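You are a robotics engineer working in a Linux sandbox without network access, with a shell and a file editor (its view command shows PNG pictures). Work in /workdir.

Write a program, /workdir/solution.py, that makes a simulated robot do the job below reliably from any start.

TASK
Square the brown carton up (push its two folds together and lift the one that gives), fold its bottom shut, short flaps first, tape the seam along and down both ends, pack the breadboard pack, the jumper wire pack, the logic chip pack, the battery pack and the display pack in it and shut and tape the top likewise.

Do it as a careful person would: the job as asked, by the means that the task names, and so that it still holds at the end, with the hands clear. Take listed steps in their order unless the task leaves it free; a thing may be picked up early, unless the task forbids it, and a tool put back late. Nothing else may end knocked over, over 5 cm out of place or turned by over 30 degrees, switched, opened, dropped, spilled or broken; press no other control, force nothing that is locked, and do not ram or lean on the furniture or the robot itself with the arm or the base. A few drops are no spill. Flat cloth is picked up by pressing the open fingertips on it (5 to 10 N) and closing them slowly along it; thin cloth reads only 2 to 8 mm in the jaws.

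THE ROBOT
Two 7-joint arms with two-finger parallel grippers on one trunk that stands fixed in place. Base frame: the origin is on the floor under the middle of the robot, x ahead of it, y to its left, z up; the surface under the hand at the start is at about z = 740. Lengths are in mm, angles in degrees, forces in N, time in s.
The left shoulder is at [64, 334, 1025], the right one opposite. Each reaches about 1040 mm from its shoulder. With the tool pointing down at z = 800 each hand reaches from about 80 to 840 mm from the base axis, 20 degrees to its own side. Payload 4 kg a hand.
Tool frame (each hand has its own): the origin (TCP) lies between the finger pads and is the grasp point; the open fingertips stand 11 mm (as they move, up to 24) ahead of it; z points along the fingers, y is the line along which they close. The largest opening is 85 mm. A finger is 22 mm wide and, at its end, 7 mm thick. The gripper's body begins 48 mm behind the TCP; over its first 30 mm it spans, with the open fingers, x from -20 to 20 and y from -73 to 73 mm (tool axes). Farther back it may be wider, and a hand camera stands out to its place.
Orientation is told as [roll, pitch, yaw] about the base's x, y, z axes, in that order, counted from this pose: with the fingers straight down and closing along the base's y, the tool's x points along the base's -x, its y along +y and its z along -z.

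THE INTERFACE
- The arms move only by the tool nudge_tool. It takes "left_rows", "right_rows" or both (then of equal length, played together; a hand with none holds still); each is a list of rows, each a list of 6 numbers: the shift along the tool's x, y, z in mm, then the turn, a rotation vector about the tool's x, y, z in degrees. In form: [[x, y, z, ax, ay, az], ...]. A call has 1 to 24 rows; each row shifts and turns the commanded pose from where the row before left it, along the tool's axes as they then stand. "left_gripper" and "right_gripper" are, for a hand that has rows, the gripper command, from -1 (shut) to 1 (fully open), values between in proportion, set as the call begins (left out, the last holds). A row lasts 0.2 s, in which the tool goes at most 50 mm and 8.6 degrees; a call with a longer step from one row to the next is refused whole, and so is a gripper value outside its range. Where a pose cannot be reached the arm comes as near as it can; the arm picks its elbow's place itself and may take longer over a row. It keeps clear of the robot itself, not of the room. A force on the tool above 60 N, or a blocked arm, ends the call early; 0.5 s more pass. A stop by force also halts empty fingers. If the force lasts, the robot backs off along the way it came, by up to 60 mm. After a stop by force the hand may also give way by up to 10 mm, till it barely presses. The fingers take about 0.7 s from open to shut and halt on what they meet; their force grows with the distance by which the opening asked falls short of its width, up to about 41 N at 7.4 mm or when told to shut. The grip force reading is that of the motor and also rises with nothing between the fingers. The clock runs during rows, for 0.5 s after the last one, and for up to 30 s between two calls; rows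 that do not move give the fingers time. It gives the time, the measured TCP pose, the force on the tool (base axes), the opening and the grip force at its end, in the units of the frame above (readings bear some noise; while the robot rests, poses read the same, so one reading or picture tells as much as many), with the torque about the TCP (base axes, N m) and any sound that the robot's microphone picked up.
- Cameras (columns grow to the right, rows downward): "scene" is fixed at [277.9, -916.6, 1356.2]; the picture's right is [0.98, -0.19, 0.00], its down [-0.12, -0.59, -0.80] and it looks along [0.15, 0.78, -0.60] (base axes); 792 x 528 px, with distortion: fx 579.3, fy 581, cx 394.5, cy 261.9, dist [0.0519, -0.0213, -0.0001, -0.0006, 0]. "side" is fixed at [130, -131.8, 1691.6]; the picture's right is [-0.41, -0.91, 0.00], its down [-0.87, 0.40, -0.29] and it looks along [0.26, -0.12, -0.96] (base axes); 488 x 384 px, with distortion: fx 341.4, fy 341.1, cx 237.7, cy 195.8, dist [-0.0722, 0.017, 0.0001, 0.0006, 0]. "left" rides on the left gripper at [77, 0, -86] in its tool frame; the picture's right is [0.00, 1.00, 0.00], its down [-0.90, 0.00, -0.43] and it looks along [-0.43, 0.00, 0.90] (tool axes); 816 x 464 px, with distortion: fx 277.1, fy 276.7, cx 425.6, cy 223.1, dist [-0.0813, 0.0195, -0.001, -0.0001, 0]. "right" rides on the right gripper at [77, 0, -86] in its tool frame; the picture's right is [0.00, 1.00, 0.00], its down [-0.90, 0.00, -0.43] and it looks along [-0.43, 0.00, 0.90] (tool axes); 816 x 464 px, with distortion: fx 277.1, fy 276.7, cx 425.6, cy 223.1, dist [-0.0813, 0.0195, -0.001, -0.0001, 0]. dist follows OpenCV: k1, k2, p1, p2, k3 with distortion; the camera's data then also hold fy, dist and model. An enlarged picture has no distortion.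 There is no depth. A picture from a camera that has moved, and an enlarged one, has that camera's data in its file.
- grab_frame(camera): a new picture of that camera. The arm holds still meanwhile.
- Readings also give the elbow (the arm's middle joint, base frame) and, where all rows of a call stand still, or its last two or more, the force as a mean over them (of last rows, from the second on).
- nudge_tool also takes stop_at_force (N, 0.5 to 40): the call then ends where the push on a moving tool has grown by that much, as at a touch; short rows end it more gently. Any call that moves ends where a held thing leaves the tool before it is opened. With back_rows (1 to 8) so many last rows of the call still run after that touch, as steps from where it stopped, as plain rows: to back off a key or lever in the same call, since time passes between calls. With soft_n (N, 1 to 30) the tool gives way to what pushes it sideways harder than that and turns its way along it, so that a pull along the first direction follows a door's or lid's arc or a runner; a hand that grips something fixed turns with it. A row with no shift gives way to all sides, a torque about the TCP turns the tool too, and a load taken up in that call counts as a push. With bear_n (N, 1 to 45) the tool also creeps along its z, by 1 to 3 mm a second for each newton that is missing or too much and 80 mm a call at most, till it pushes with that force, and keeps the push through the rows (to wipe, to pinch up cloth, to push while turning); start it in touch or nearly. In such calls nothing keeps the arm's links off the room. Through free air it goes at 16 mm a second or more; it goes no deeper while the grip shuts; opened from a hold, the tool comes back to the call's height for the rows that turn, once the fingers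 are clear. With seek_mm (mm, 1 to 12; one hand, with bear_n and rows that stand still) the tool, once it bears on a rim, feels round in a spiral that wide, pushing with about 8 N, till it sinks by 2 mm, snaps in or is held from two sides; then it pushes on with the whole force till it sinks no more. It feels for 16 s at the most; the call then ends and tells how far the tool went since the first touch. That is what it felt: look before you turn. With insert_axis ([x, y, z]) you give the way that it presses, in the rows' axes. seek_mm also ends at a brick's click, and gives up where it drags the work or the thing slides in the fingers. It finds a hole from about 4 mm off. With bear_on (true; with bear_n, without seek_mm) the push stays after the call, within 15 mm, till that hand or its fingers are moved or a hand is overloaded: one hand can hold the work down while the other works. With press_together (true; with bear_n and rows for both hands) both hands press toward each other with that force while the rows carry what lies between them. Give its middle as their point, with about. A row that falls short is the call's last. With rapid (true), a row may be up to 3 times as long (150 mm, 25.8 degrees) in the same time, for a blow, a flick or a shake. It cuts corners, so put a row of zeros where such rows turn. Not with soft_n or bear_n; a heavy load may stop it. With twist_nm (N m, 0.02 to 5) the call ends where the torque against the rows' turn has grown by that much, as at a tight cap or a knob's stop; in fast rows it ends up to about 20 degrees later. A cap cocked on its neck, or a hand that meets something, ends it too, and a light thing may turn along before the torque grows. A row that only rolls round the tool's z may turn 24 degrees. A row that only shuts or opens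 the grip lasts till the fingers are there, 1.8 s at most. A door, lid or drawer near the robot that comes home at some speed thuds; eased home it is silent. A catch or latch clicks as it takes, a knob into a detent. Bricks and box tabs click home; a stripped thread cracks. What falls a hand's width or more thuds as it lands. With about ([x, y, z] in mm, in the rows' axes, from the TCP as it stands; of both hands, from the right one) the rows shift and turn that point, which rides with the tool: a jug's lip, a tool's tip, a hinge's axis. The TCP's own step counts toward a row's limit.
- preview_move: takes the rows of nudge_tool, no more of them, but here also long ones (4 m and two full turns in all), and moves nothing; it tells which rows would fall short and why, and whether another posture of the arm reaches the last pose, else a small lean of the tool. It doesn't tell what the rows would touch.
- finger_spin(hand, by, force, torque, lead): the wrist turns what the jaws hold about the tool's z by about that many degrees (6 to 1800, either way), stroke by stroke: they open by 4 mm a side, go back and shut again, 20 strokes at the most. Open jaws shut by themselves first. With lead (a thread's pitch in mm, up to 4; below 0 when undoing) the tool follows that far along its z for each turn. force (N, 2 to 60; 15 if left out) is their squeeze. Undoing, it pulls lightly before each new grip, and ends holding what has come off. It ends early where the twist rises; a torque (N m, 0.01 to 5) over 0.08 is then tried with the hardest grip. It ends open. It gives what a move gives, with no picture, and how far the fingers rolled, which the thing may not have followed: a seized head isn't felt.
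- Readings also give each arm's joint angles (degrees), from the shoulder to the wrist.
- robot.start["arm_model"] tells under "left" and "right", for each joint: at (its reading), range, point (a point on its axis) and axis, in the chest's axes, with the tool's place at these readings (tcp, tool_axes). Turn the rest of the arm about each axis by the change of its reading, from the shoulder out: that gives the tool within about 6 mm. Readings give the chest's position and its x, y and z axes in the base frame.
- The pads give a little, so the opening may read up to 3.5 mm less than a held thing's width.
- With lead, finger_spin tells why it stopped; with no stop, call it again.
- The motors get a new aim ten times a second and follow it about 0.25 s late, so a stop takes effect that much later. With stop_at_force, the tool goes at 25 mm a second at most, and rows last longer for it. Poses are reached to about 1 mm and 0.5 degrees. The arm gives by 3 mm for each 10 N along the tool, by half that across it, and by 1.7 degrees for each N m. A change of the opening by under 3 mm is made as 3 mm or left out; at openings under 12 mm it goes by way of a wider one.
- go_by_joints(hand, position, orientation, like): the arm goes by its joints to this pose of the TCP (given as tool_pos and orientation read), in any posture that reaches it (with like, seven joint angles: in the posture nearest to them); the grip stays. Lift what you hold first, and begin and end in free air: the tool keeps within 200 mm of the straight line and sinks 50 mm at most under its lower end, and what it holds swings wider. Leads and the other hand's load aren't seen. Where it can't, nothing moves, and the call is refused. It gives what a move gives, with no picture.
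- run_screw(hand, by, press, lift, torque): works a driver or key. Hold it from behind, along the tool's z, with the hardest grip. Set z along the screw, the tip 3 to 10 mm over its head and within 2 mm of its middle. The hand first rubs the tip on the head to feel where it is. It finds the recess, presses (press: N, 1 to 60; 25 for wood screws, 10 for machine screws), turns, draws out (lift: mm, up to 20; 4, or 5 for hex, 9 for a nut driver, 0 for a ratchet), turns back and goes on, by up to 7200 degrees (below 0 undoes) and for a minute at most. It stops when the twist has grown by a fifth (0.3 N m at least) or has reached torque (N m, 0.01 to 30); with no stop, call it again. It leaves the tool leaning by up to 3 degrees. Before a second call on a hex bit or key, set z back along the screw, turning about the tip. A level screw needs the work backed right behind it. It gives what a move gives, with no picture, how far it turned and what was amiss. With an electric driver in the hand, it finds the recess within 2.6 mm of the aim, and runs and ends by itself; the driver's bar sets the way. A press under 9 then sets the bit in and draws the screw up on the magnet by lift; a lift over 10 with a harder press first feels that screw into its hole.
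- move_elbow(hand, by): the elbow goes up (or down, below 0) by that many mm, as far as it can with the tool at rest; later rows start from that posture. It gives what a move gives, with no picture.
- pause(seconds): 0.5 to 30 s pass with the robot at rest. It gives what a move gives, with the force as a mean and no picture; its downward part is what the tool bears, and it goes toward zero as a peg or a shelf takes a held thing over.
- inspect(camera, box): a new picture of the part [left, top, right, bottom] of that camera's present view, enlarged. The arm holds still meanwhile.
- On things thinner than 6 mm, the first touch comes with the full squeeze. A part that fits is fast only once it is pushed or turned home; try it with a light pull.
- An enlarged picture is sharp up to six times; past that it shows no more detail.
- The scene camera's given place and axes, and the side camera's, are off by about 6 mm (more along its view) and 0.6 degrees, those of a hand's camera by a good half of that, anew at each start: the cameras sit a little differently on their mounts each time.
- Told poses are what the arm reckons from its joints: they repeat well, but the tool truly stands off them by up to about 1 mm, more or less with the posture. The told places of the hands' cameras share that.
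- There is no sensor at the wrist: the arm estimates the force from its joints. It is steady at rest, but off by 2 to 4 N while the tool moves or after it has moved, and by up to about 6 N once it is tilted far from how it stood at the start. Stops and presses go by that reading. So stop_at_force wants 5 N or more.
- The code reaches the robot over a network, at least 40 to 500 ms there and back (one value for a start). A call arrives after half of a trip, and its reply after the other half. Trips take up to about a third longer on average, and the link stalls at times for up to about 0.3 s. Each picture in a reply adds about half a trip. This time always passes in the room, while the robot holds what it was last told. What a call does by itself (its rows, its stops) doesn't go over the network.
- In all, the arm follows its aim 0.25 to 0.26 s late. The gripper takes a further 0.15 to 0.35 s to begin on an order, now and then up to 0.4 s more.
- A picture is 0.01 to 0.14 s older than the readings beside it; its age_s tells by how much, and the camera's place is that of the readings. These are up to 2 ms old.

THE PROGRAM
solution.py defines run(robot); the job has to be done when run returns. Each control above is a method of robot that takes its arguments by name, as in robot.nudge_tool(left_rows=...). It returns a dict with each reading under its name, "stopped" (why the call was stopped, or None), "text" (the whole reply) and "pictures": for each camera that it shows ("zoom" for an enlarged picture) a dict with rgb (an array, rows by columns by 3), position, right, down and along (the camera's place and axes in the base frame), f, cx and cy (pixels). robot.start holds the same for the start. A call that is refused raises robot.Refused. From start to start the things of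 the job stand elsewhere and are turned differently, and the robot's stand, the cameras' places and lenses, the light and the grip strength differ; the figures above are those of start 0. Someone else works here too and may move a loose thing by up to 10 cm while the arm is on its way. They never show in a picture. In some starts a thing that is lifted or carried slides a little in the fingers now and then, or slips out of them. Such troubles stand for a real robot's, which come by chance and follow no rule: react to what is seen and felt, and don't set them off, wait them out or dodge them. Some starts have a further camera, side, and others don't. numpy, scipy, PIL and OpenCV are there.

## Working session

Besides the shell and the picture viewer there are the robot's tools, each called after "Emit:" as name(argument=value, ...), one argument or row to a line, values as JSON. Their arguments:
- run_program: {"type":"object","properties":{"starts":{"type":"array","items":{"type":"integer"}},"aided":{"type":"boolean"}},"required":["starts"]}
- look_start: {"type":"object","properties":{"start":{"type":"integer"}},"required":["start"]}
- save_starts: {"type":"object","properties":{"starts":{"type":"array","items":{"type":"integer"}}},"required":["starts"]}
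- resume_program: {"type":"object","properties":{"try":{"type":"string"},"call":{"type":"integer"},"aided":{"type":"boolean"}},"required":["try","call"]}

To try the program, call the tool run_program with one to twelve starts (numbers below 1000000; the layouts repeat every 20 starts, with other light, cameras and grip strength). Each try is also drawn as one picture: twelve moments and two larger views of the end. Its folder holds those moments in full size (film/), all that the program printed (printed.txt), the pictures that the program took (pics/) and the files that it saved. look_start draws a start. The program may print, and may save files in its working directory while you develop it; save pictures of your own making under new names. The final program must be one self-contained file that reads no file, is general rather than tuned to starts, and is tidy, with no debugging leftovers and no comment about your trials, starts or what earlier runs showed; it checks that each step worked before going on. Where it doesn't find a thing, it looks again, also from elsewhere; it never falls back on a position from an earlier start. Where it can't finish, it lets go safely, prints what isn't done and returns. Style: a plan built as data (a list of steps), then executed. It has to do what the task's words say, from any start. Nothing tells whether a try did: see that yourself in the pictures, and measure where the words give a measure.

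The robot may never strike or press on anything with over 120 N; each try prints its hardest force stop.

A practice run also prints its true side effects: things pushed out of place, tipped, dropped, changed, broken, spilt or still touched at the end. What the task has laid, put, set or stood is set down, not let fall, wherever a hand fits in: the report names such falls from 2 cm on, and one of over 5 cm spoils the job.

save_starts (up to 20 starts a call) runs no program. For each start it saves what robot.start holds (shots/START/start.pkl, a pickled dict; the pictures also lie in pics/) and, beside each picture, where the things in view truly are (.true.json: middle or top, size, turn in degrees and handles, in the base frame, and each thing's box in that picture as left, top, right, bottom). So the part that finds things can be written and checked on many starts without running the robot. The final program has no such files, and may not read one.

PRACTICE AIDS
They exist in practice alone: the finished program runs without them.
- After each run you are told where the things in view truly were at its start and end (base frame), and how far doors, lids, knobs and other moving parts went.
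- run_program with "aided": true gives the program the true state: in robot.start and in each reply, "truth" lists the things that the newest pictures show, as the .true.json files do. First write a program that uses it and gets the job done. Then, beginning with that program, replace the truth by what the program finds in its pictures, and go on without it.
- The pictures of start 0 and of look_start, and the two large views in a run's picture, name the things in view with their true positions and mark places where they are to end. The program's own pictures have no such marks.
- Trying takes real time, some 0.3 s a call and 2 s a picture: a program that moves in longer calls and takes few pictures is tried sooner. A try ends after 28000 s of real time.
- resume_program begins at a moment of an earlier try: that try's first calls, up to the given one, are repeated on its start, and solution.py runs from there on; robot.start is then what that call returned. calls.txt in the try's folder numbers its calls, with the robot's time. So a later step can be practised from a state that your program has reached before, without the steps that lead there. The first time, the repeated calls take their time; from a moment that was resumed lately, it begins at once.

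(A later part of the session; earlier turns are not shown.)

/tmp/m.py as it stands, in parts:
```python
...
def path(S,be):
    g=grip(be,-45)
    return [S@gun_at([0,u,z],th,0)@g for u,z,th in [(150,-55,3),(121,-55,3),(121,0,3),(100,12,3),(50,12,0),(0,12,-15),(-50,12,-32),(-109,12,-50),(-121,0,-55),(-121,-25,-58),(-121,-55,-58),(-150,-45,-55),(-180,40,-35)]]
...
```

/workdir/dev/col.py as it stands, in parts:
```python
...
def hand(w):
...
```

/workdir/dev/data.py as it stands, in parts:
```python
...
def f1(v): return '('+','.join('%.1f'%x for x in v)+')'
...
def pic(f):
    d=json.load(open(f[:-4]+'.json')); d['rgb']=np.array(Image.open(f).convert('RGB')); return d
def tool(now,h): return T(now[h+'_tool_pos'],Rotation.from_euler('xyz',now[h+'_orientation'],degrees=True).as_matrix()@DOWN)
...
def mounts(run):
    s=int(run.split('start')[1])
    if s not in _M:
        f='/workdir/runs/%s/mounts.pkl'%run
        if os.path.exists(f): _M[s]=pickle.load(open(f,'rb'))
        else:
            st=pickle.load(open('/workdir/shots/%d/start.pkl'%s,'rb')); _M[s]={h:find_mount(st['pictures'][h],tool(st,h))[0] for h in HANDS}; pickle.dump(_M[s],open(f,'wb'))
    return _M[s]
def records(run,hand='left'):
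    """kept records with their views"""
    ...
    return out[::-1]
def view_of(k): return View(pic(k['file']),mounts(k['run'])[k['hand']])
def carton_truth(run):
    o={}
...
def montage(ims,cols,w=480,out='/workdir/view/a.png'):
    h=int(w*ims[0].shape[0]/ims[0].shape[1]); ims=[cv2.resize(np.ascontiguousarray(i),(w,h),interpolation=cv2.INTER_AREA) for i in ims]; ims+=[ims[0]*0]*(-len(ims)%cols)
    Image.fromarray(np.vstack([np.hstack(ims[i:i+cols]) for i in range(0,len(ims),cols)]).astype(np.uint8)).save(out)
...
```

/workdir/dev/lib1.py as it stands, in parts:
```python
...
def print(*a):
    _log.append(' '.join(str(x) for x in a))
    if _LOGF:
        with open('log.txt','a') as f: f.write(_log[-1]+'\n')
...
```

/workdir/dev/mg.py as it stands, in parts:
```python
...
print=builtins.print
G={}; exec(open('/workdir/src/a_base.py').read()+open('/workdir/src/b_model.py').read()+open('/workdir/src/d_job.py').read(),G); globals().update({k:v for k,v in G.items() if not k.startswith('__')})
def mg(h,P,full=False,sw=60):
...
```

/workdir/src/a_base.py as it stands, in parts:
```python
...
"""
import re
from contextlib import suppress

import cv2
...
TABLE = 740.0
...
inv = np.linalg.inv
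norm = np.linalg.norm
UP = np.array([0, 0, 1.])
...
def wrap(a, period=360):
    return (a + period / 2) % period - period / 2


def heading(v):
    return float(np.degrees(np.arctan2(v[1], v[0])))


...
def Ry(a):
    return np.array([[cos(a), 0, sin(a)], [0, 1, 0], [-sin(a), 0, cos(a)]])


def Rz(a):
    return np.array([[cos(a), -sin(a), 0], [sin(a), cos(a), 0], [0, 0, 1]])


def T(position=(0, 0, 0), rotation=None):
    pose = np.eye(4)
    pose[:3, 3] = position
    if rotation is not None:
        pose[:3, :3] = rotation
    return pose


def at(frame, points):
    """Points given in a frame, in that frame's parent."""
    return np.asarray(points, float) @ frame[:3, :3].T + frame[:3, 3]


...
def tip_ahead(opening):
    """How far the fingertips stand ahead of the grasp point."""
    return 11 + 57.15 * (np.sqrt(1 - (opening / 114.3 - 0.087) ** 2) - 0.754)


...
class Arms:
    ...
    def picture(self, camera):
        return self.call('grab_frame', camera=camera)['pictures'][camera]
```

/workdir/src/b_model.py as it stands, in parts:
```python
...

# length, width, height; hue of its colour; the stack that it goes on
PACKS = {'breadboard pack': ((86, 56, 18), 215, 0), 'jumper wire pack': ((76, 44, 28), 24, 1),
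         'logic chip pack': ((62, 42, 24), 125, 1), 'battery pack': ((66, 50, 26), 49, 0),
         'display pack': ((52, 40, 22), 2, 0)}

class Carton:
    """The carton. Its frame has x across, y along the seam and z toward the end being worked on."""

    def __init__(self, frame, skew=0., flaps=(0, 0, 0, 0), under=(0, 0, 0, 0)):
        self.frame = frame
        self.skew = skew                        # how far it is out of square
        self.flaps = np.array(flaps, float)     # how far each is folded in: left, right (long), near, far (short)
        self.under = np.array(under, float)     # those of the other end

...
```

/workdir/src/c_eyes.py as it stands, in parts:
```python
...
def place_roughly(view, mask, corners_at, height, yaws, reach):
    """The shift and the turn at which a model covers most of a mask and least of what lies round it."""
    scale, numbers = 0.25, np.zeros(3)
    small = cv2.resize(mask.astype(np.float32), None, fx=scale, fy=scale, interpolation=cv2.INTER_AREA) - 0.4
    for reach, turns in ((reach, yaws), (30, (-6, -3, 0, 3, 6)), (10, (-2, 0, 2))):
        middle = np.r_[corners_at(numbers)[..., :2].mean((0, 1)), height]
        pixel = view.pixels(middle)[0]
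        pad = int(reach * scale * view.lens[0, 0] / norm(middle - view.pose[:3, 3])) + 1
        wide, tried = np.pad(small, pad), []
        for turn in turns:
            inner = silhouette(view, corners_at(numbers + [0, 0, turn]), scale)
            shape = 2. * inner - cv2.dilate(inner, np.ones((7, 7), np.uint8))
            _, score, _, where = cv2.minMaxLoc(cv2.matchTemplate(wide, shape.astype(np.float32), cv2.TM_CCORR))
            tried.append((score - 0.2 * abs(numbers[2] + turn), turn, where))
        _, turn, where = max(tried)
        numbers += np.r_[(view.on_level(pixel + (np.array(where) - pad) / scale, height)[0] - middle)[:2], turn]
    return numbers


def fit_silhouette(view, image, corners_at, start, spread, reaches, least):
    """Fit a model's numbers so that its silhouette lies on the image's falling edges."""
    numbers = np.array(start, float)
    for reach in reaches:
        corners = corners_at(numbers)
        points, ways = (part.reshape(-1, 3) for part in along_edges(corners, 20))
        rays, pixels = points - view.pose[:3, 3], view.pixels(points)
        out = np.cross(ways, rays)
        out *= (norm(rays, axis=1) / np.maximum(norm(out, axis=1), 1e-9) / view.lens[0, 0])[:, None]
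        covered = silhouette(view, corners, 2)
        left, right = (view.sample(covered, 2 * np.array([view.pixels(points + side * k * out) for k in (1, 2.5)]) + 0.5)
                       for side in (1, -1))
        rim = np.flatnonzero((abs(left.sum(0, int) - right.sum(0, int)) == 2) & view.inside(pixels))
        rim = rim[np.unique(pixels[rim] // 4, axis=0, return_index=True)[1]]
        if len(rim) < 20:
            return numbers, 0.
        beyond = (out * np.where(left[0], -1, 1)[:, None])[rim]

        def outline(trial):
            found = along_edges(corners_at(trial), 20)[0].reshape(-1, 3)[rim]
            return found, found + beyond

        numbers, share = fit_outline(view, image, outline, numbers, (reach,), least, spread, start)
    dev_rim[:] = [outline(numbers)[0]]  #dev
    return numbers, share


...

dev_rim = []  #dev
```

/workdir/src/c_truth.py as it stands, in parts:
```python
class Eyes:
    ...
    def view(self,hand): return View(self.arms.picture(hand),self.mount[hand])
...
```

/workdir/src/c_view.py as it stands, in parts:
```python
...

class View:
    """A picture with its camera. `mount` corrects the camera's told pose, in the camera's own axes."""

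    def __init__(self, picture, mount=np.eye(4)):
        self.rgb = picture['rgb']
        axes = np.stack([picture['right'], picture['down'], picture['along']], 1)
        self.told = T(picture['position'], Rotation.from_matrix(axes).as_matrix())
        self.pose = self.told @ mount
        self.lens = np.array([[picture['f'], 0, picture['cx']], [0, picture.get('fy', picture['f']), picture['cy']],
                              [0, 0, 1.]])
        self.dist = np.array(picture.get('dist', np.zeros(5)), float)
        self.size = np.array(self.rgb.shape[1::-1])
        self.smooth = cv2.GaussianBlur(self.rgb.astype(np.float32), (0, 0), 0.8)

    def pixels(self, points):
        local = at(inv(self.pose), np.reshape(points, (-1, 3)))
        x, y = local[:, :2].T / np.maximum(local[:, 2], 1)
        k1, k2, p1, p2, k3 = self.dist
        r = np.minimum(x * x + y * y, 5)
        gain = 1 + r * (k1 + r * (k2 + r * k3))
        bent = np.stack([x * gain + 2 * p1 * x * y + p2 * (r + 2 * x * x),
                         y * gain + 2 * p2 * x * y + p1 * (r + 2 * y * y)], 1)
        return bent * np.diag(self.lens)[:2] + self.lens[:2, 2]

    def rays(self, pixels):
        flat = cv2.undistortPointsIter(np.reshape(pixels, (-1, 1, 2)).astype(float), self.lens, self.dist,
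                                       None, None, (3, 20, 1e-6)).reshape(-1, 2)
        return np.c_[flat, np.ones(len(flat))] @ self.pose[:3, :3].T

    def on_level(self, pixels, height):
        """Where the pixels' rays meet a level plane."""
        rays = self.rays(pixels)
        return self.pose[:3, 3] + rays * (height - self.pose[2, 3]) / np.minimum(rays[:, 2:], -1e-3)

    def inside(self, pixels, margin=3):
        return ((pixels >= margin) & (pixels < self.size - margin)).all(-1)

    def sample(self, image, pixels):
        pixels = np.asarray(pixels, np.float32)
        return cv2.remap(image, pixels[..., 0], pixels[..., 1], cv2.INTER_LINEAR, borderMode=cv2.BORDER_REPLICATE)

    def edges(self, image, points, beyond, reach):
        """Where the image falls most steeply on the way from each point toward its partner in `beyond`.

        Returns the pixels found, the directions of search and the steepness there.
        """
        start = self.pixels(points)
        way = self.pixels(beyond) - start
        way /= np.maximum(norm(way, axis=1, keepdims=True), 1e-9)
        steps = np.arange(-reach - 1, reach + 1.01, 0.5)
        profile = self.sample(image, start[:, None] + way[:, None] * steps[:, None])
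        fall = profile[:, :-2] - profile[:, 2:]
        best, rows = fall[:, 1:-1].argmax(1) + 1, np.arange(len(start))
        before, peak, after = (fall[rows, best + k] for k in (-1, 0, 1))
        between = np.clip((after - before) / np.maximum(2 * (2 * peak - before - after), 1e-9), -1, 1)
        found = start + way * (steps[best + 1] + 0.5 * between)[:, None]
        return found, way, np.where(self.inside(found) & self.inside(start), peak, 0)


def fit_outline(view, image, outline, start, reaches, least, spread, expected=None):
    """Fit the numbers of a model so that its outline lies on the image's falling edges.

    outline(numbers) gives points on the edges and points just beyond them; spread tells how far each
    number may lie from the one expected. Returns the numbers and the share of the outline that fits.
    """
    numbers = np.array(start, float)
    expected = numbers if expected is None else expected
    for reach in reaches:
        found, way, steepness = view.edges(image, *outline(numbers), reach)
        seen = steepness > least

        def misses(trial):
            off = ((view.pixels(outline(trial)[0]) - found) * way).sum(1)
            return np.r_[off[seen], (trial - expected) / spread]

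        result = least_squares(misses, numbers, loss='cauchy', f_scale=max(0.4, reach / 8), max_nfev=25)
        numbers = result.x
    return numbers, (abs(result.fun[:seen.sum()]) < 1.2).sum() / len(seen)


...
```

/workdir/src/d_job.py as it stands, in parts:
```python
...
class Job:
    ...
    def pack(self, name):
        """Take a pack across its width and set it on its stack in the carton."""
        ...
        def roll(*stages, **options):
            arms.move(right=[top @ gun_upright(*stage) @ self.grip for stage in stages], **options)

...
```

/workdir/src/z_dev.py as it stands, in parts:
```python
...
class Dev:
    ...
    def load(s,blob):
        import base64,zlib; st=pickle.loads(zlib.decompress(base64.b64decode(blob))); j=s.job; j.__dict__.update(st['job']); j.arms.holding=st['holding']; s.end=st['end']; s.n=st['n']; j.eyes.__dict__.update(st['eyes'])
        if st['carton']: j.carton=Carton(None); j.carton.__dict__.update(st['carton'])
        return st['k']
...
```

```bash
cd /workdir
python3 - <<'E'
s=open('/workdir/src/c_view.py').read()
old=s[s.index("class View:"):s.index("    def pixels(self, points):")]
new='''class View:
    """A picture with its camera. `mount` corrects the camera's told pose, in the camera's own axes."""

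    def __init__(self, picture, mount=np.eye(4)):
        self.rgb = picture['rgb']
        axes = np.stack([picture['right'], picture['down'], picture['along']], 1)
        self.told = T(picture['position'], Rotation.from_matrix(axes).as_matrix())
        self.pose = self.told @ mount
        self.lens = np.array([[picture['f'], 0, picture['cx']], [0, picture.get('fy', picture['f']), picture['cy']],
                              [0, 0, 1.]])
        self.dist = np.array(picture.get('dist', np.zeros(5)), float)
        self.size = np.array(self.rgb.shape[1::-1])
        self.smooth = cv2.GaussianBlur(self.rgb.astype(np.float32), (0, 0), 0.8)
        self.clear = np.ones(self.rgb.shape[:2], np.uint8)

    def hide_fingers(self, tool, opening):
        """Mark the part of the picture that the hand itself fills."""
        half, tip = opening / 2, tip_ahead(opening)
        for side in (-1, 1):
            parts = ([(x, y, z) for x in (-12, 12) for y in (half - 1, half + 9) for z in (tip + 1, tip - 42)],
                     [(x, y, z) for x in (-20, 20) for y, z in ((half - 1, tip - 39), (half + 20, tip - 39),
                                                                (half / 3 + 8, -50), (0, -50), (0, -66), (76, -66))])
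            for part in parts:
                hull = cv2.convexHull(self.pixels(at(tool, np.multiply(part, [1, side, 1]))).astype(np.int32))
                cv2.fillConvexPoly(self.clear, hull, 0)
        self.clear = np.minimum.accumulate(self.clear, 0)

'''
s=s.replace(old,new)
s=s.replace('''    def inside(self, pixels, margin=3):
        return ((pixels >= margin) & (pixels < self.size - margin)).all(-1)
''','''    def inside(self, pixels, margin=3):
        """Which pixels lie in the picture and clear of the hand."""
        column, row = np.moveaxis(np.clip(pixels, 0, self.size - 1).astype(int), -1, 0)
        return ((pixels >= margin) & (pixels < self.size - margin)).all(-1) & (self.clear[row, column] > 0)

    def from_above(self, middle, reach, grain):
        """The level plane through a point as seen from straight above: colours, what is seen, and places."""
        steps = np.arange(-reach, reach + 1e-6, grain)
        places = np.stack(np.meshgrid(middle[0] + steps, middle[1] + steps, middle[2], indexing='ij'), -1)[:, :, 0]
        pixels = self.pixels(places).reshape(len(steps), len(steps), 2)
        return self.sample(self.smooth, pixels), self.inside(pixels, 1), places
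''')
s=s.replace("return found, way, np.where(self.inside(found) & self.inside(start), peak, 0)","return found, way, np.where(self.inside(found) & self.inside(start), peak, -1)")
s=s.replace("return numbers, (abs(result.fun[:seen.sum()]) < 1.2).sum() / len(seen)","return numbers, (abs(result.fun[:seen.sum()]) < 1.2).sum() / max((steepness != -1).sum(), len(seen) / 2)")
open('/workdir/src/c_view.py','w').write(s)
s=open('/workdir/src/c_eyes.py').read()
s=s.replace("small = cv2.resize(mask.astype(np.float32), None, fx=scale, fy=scale, interpolation=cv2.INTER_AREA) - 0.4","small = cv2.resize(((mask - 0.4) * view.clear).astype(np.float32), None, fx=scale, fy=scale, interpolation=cv2.INTER_AREA)")
open('/workdir/src/c_eyes.py','w').write(s)
s=open('/workdir/dev/data.py').read()
s=s.replace("def view_of(k): return View(pic(k['file']),mounts(k['run'])[k['hand']])","def view_of(k):\n    v=View(pic(k['file']),mounts(k['run'])[k['hand']]); v.hide_fingers(tool(k['now'],k['hand']),k['now'][k['hand']+'_opening']); return v")
s+='''def survey_runs(): return sorted((os.path.basename(d) for d in glob.glob('/workdir/runs/04[46]*')),key=lambda r:int(r[9:]))
def layout(run):
    d={}
    for f in glob.glob('/workdir/shots/%d/pics/*.true.json'%int(run[9:])):
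        for t in json.load(open(f))['things']: d[t['name']]=t
    for k in pickle.load(open('/workdir/runs/%s/kept.pkl'%run,'rb')):
        if k['kind'] in('survey','packs'): d.update(k['truth'])
    return d
'''
open('/workdir/dev/data.py','w').write(s)
E
cat > /tmp/t.py <<'E'
from data import *
R=[k for k in records('045_start2') if 'pack' in k['kind']]
ims=[]
for k in [R[i] for i in (0,2,20)]+records('046_start1')[:1]:
    v=view_of(k); im=v.rgb.copy(); im[v.clear==0]=im[v.clear==0]//2+[100,0,100]; ims.append(im)
montage(ims,2,700)
S={n:[] for n in list(PACKS)+['label','mat','tray']}
for run in survey_runs():
    L=layout(run)
    for k in records(run):
        if k['kind']!='packs': continue
        v=view_of(k); hsv=cv2.cvtColor(v.smooth/255,cv2.COLOR_RGB2HSV)
        for n,((l,w,h),hue,_) in PACKS.items():
            F=T(L[n]['centre'],Rz(L[n]['yaw']+90)); s=v.sample(hsv,v.pixels(at(F,[[a*l,b*w,h/2] for a in(-.44,-.3,.3,.44) for b in(-.4,.4)]))[None])[0]; s[:,0]=wrap(s[:,0]-hue); S[n].append(np.median(s,0))
        s=v.sample(hsv,v.pixels(at(F,[[a*l,b*w,h/2] for a in(-.1,0,.1) for b in(-.3,0,.3)]))[None])[0]; S['label'].append(s[s[:,2].argmax()])
        t=L['black goods tray']; S['tray'].append(np.median(v.sample(hsv,v.pixels(at(T(t['centre'],Rz(t['yaw'])),[[0,b,-2] for b in range(-120,120,20)]))[None])[0],0))
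        m=(abs(hsv[...,0]-145)<30)&(hsv[...,1]>.2); S['mat'].append(np.median(hsv[m],0))
np.set_printoptions(precision=2)
for n,s in S.items(): s=np.array(s); print(n,s.min(0),s.max(0))
E
./py /tmp/t.py
```

```text
breadboard pack [0.31 0.54 0.53] [5.41 0.68 0.84]
jumper wire pack [-1.25  0.64  0.79] [4.17 0.86 1.  ]
logic chip pack [-9.74  0.47  0.46] [2.59 0.55 0.71]
battery pack [-5.37  0.69  0.75] [4.78 0.89 1.  ]
display pack [1.37 0.47 0.64] [4.48 0.85 0.98]
label [34.17  0.    0.86] [308.58   0.23   1.  ]
mat [120.23   0.25   0.41] [141.22   0.34   0.62]
tray [22.2   0.06  0.18] [44.59  0.25  0.32]
```

View /workdir/view/a.png

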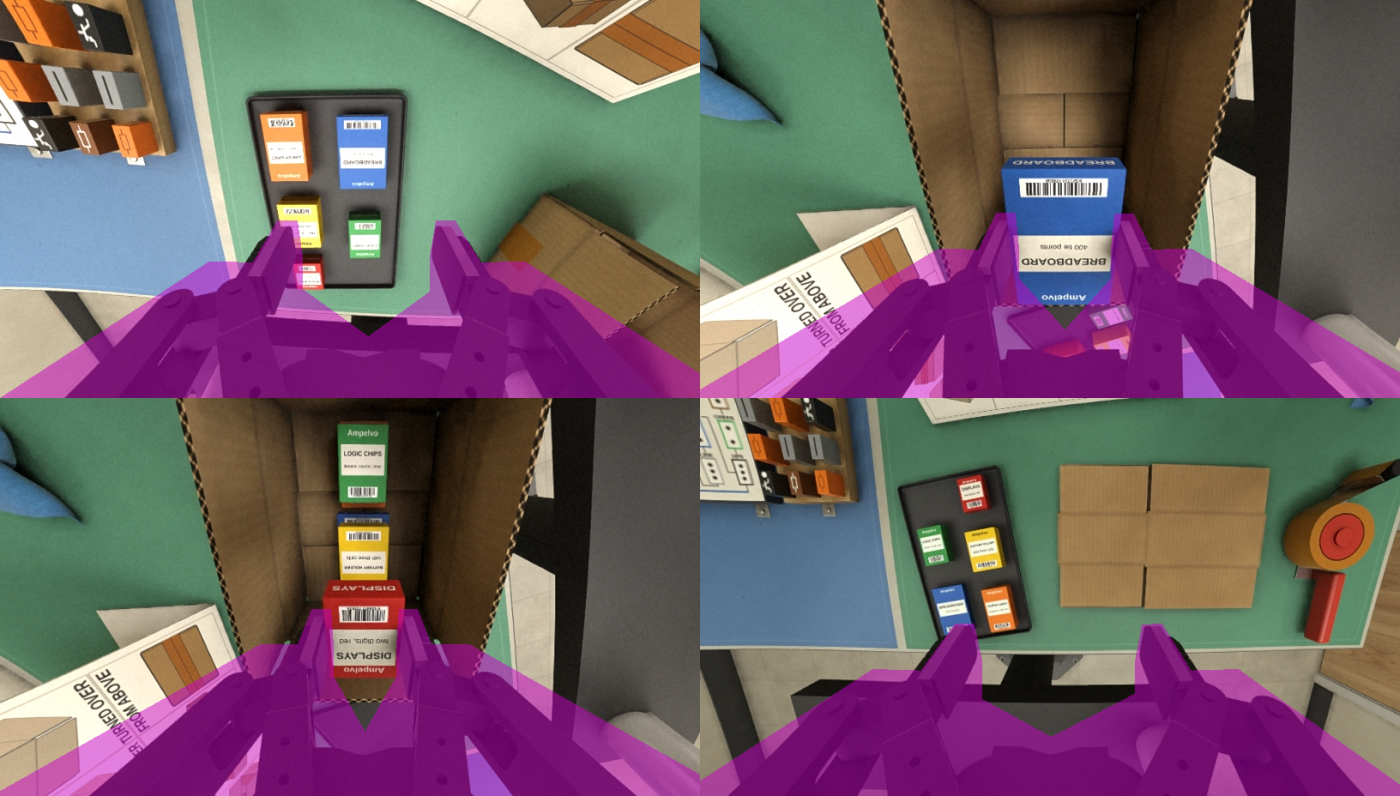

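```bash
cd /workdir && python3 - <<'E'
s=open('/workdir/src/c_view.py').read()
old=s[s.index("            parts = (["):s.index("            for part in parts:")]
new='''            parts = ([(x, y, z) for x in (-12, 12) for y, z in ((half - 1, tip + 1), (half + 9, tip + 1),
                                                                (half - 1, tip - 42), (half + 15, tip - 30))],
                     [(x, y, z) for x in (-20, 20) for y, z in ((half - 1, tip - 41), (half + 16, tip - 41),
                                                                (half / 2 - 5, -51), (76, -68))],
                     [(20, y, z) for y in (0, 30) for z in (-50, -60)])
'''
s=s.replace(old,new)
open('/workdir/src/c_view.py','w').write(s)
E
cat > /tmp/t.py <<'E'
from data import *
np.set_printoptions(precision=2)
for run in survey_runs():
    L=layout(run)
    for k in records(run):
        if k['kind']!='packs': continue
        v=view_of(k); n='breadboard pack'; F=T(L[n]['centre'],Rz(L[n]['yaw']+90))
        s=v.sample(v.smooth,v.pixels(at(F,[[a*86,b*56,9] for a in(-.1,-.05,0,.05,.1) for b in(-.3,0,.3)]))[None])[0]; w=s[s.sum(1).argmax()]
        px=v.smooth[v.clear==0]; lum=px.sum(1); g=px[(lum>np.percentile(lum,10))&(lum<np.percentile(lum,50))].mean(0)
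        hsv=cv2.cvtColor(v.smooth/255,cv2.COLOR_RGB2HSV); m=(abs(hsv[...,0]-140)<35)&(hsv[...,1]>.2); mat=np.median(v.smooth[m],0)
        print(run[9:],w.round(),(w/w[1])[[0,2]],g.round(),(g/g[1])[[0,2]],(mat/mat[1])[[0,2]],(mat/mat[1]/(g/g[1]))[[0,2]])
E
./py /tmp/t.py
```

```text
0 [255. 255. 254.] [1. 1.] [35. 30. 23.] [1.17 0.77] [0.73 0.74] [0.63 0.96]
1 [255. 254. 244.] [1.   0.96] [24. 22. 17.] [1.07 0.78] [0.69 0.76] [0.65 0.97]
3 [252. 246. 218.] [1.02 0.88] [25. 22. 17.] [1.12 0.78] [0.69 0.74] [0.61 0.96]
4 [255. 252. 230.] [1.01 0.91] [27. 25. 21.] [1.08 0.83] [0.66 0.77] [0.61 0.92]
5 [254. 254. 255.] [1. 1.] [28. 27. 21.] [1.05 0.81] [0.65 0.75] [0.62 0.93]
6 [255. 255. 255.] [1. 1.] [32. 30. 25.] [1.04 0.83] [0.66 0.78] [0.63 0.93]
7 [244. 230. 205.] [1.06 0.89] [23. 22. 17.] [1.07 0.79] [0.68 0.75] [0.64 0.95]
8 [255. 255. 231.] [1.   0.91] [30. 27. 20.] [1.13 0.73] [0.69 0.7 ] [0.62 0.96]
9 [248. 247. 246.] [1. 1.] [29. 28. 23.] [1.04 0.83] [0.65 0.78] [0.63 0.94]
10 [239. 217. 188.] [1.1  0.86] [20. 17. 12.] [1.18 0.71] [0.7  0.71] [0.59 1.  ]
12 [233. 231. 208.] [1.01 0.9 ] [22. 19. 15.] [1.13 0.78] [0.67 0.74] [0.59 0.95]
14 [255. 253. 251.] [1.01 0.99] [29. 24. 18.] [1.17 0.75] [0.71 0.72] [0.61 0.96]
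15 [254. 246. 226.] [1.03 0.92] [23. 20. 14.] [1.18 0.72] [0.71 0.72] [0.6  1.01]
16 [255. 255. 250.] [1.   0.98] [29. 27. 22.] [1.09 0.82] [0.68 0.76] [0.62 0.93]
18 [224. 224. 196.] [1.   0.88] [19. 17. 12.] [1.11 0.72] [0.66 0.72] [0.59 0.99]
19 [254. 247. 219.] [1.03 0.89] [24. 23. 18.] [1.05 0.8 ] [0.66 0.76] [0.63 0.95]
```

```bash
cd /workdir && python3 - <<'E'
s=open('/workdir/src/b_model.py').read()
old=s[s.index("# length, width, height; hue"):s.index("class Carton:")]
new='''TRAY = np.array([290., 180., 12.])

Pack = namedtuple('Pack', 'size hues saturation stack')
PACKS = {'breadboard pack': Pack((86, 56, 18), (200, 236), 0.46, 0),
         'jumper wire pack': Pack((76, 44, 28), (14, 34), 0.6, 1),
         'logic chip pack': Pack((62, 42, 24), (95, 150), 0.41, 1),
         'battery pack': Pack((66, 50, 26), (38, 64), 0.58, 0),
         'display pack': Pack((52, 40, 22), (-15, 13), 0.42, 0)}


def box(pose, size):
    """The corners of a box's six faces."""
    square = np.array([(-1, -1), (1, -1), (1, 1), (-1, 1)])
    faces = [np.roll(np.c_[np.full(4, side), square], axis, 1) for axis in range(3) for side in (-1, 1)]
    return at(pose, np.array(faces) * size / 2)


def distance_to(pose, size, points):
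    """How far, on the table, the nearest of the points lies from a box."""
    beyond = abs(at(inv(pose), points)[..., :2]) - np.array(size[:2]) / 2
    return (norm(np.maximum(beyond, 0), axis=-1) + np.minimum(beyond.max(-1), 0)).min()


'''
s=s.replace(old,new)
open('/workdir/src/b_model.py','w').write(s)
s=open('/workdir/src/a_base.py').read()
s=s.replace("import re\n","import re\nfrom collections import namedtuple\n")
open('/workdir/src/a_base.py','w').write(s)
s=open('/workdir/src/c_eyes.py').read()
s=s.replace("dev_rim = []  #dev\n",'''def colours(image):
    """Hue, saturation and value."""
    return np.moveaxis(cv2.cvtColor(image / 255, cv2.COLOR_RGB2HSV), 2, 0)


def tinted(image, hues, least):
    hue, saturation, value = colours(image)
    return ((hue - hues[0]) % 360 < hues[1] - hues[0]) & (saturation > least) & (value > 0.07)


def mat_mask(image):
    return tinted(image, (95, 175), 0.15)


def table_edges(views):
    """The x of the mat's front edge and the y of its right edge."""
    fronts, rights = [], []
    for view in views:
        image, seen, places = view.from_above([500, -450, TABLE], 500, 4)
        mat = cv2.morphologyEx((mat_mask(image) & seen).astype(np.uint8), cv2.MORPH_OPEN, np.ones((3, 3), np.uint8)) > 0
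        for edges, axis in ((fronts, 0), (rights, 1)):
            for cells, lit, where in zip(*(np.moveaxis(part, axis, 1) for part in (mat, seen, places))):
                first = cells.argmax()
                if cells.sum() > 15 and first > 5 and lit[first - 5]:
                    edges.append(where[first, axis])
    return (np.percentile(fronts, 20), np.percentile(rights, 20)) if min(len(fronts), len(rights)) > 10 else None


def tray_in(view, front):
    """The pose of the black tray."""
    image, seen, places = view.from_above([front + 250, 60, TABLE + 8], 330, 2)
    hue, saturation, value = colours(image)
    mat = np.median(value[mat_mask(image) & seen]) if (mat_mask(image) & seen).any() else 0.5
    dark = seen & (places[..., 0] > front - 8) & (value < 0.75 * mat) & ~tinted(image, (90, 250), 0.17) & (saturation < 0.45)
    dark = cv2.morphologyEx(dark.astype(np.uint8), cv2.MORPH_OPEN, np.ones((2, 2), np.uint8))
    for patch in cv2.findContours(dark, cv2.RETR_EXTERNAL, cv2.CHAIN_APPROX_SIMPLE)[0]:
        centre, size, turn = cv2.minAreaRect(places[patch[:, 0, 1], patch[:, 0, 0], :2].astype(np.float32))
        if (abs(np.sort(size)[::-1] - TRAY[:2]) < 30).all():
            return T([*centre, TABLE + TRAY[2] / 2], Rz(turn + 90 * (size[1] > size[0])))
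    return None


def pack_image(view, pack):
    """How much each pixel has of a pack's colour, with its white print filled in."""
    colour = tinted(view.smooth, pack.hues, pack.saturation).astype(np.uint8)
    return cv2.GaussianBlur(colour.astype(np.float32), (0, 0), 1.0)


def pack_in(view, pack, near, reach):
    """The pose of a pack that lies level near a point, and the share of its outline that fits."""
    length, width, height = pack.size
    image, seen, places = view.from_above(near + UP * height / 2, reach + 60, 2)
    _, saturation, value = colours(image)
    colour, white = (np.where(seen, part, 0.3).astype(np.float32)
                     for part in (tinted(image, pack.hues, pack.saturation), (saturation < 0.3) & (value > 0.4)))
    cells, tried = np.moveaxis(np.mgrid[-60:61:2, -60:61:2], 0, 2), []
    for yaw in range(0, 180, 6):
        x, y = np.moveaxis(abs(cells @ Rz(yaw)[:2, :2]), 2, 0)
        inside = (x < length / 2) & (y < width / 2)
        inside, ends, label, ring = (part.astype(np.float32) / part.sum() for part in (
            inside, inside & (x > 0.28 * length), (x < 0.1 * length) & (y < 0.38 * width),
            (x < length / 2 + 7) & (y < width / 2 + 7) & ~inside))
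        score = (cv2.matchTemplate(colour, 0.6 * (inside + ends) - 0.5 * ring, cv2.TM_CCORR)
                 + cv2.matchTemplate(white, 0.6 * inside + 0.3 * (label - ring), cv2.TM_CCORR))
        tried.append((score.max(), yaw, np.unravel_index(score.argmax(), score.shape)))
    score, yaw, (row, column) = max(tried)
    dev_rim[1:] = [score]  #dev
    if score < 0.8:
        return None

    def pose(numbers):
        return T([*numbers[:2], near[2]], Rz(numbers[2]))

    numbers, share = fit_silhouette(view, pack_image(view, pack), lambda numbers: box(pose(numbers), pack.size),
                                    [*places[row + 30, column + 30, :2], yaw], [3, 3, 3], (6, 4, 3), 0.1)
    dev_rim[1:] = [score, share]  #dev
    return pose(numbers)


def pack_in_hand(view, pack, pose):
    """The pose of a held pack, which may have slid and pivoted between the fingers."""
    def slid(numbers):
        return pose @ T([numbers[0], 0, numbers[1]], Ry(numbers[2]))

    numbers, share = fit_silhouette(view, pack_image(view, pack), lambda numbers: box(slid(numbers), pack.size),
                                    np.zeros(3), [10, 3, 2], (25, 14, 8, 4), 0.1)
    dev_rim[1:] = [numbers, share]  #dev
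    return slid(numbers) if share > 0.4 else pose


dev_rim = [0]  #dev
''').replace("dev_rim[:] = [outline(numbers)[0]]","dev_rim[0] = outline(numbers)[0]")
open('/workdir/src/c_eyes.py','w').write(s)
E
cat > dev/v_pack.py <<'E'
from data import *
E=[]; LAY={}
for run in survey_runs():
    L=layout(run); R=records(run); RR=records(run,'right'); l=[k for k in R if k['kind']=='survey'][-1]; r=[k for k in RR if k['kind']=='survey'][-1]
    ed=table_edges([view_of(l),view_of(r)]); tr=tray_in(view_of(l),ed[0]); t=L['black goods tray']; LAY[int(run[9:])]=dict(L=L,edges=ed)
    o='%s edges %s tray %s'%(run[9:],f1(ed),None if tr is None else (f1(tr[:2,3]-t['centre'][:2]),'%.1f'%wrap(heading(tr[:,0])-t['yaw']-90,180)))
    for k in R:
        if k['kind']!='packs': continue
        v=view_of(k)
        for n,p in PACKS.items():
            t0=time.time(); f=pack_in(v,p,np.r_[t['centre'][:2],744+p.size[2]/2],200)
            if f is None: o+=' %s None %.2f'%(n[:3],dev_rim[1]); continue
            e=np.r_[f[:2,3]-L[n]['centre'][:2],wrap(heading(f[:,0])-L[n]['yaw']-90,180),dev_rim[1:]]; E.append(e)
            if norm(e[:2])>3 or abs(e[2])>2 or e[3]<.95 or e[4]<.5: o+=' %s %s %.2f %.2f'%(n[:3],f1(e[:3]),e[3],e[4])
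    print(o)
pickle.dump(LAY,open('/workdir/dev/layouts.pkl','wb'))
np.set_printoptions(precision=2); E=np.array(E); print(E.mean(0),E.std(0),time.time()-t0)
for run in ('045_start2','044_start13'):
  for k in records(run):
    if k['kind'] in PACKS and k['kind'] in k['truth']:
        p=PACKS[k['kind']]; t=k['truth'][k['kind']]; v=view_of(k)
        if t['centre'][2]>880: f=pack_in_hand(v,p,k['guess']); x=dev_rim[1:]
        else: f=pack_in(v,p,np.r_[k['guess'][:2,3],t['centre'][2]],110); x=np.array(dev_rim[1:])
        print(k['n'],k['kind'][:5],t['centre'][2],None if f is None else (f1(f[:3,3]-t['centre']),'%.1f'%wrap(heading(f[:,0])-t['yaw']-90,180)),x)
E
./py dev/v_pack.py
```

```text
Traceback (most recent call last):
  File "/workdir/dev/v_pack.py", line 11, in <module>
    t0=time.time(); f=pack_in(v,p,np.r_[t['centre'][:2],744+p.size[2]/2],200)
                      ~~~~~~~^^^^^^^^^^^^^^^^^^^^^^^^^^^^^^^^^^^^^^^^^^^^^^^^
  File "<string>", line 758, in pack_in
cv2.error: OpenCV(4.12.0) /io/opencv/modules/imgproc/src/templmatch.cpp:1168: error: (-215:Assertion failed) (depth == CV_8U || depth == CV_32F) && type == _templ.type() && _img.dims() <= 2 in function 'matchTemplate'
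```

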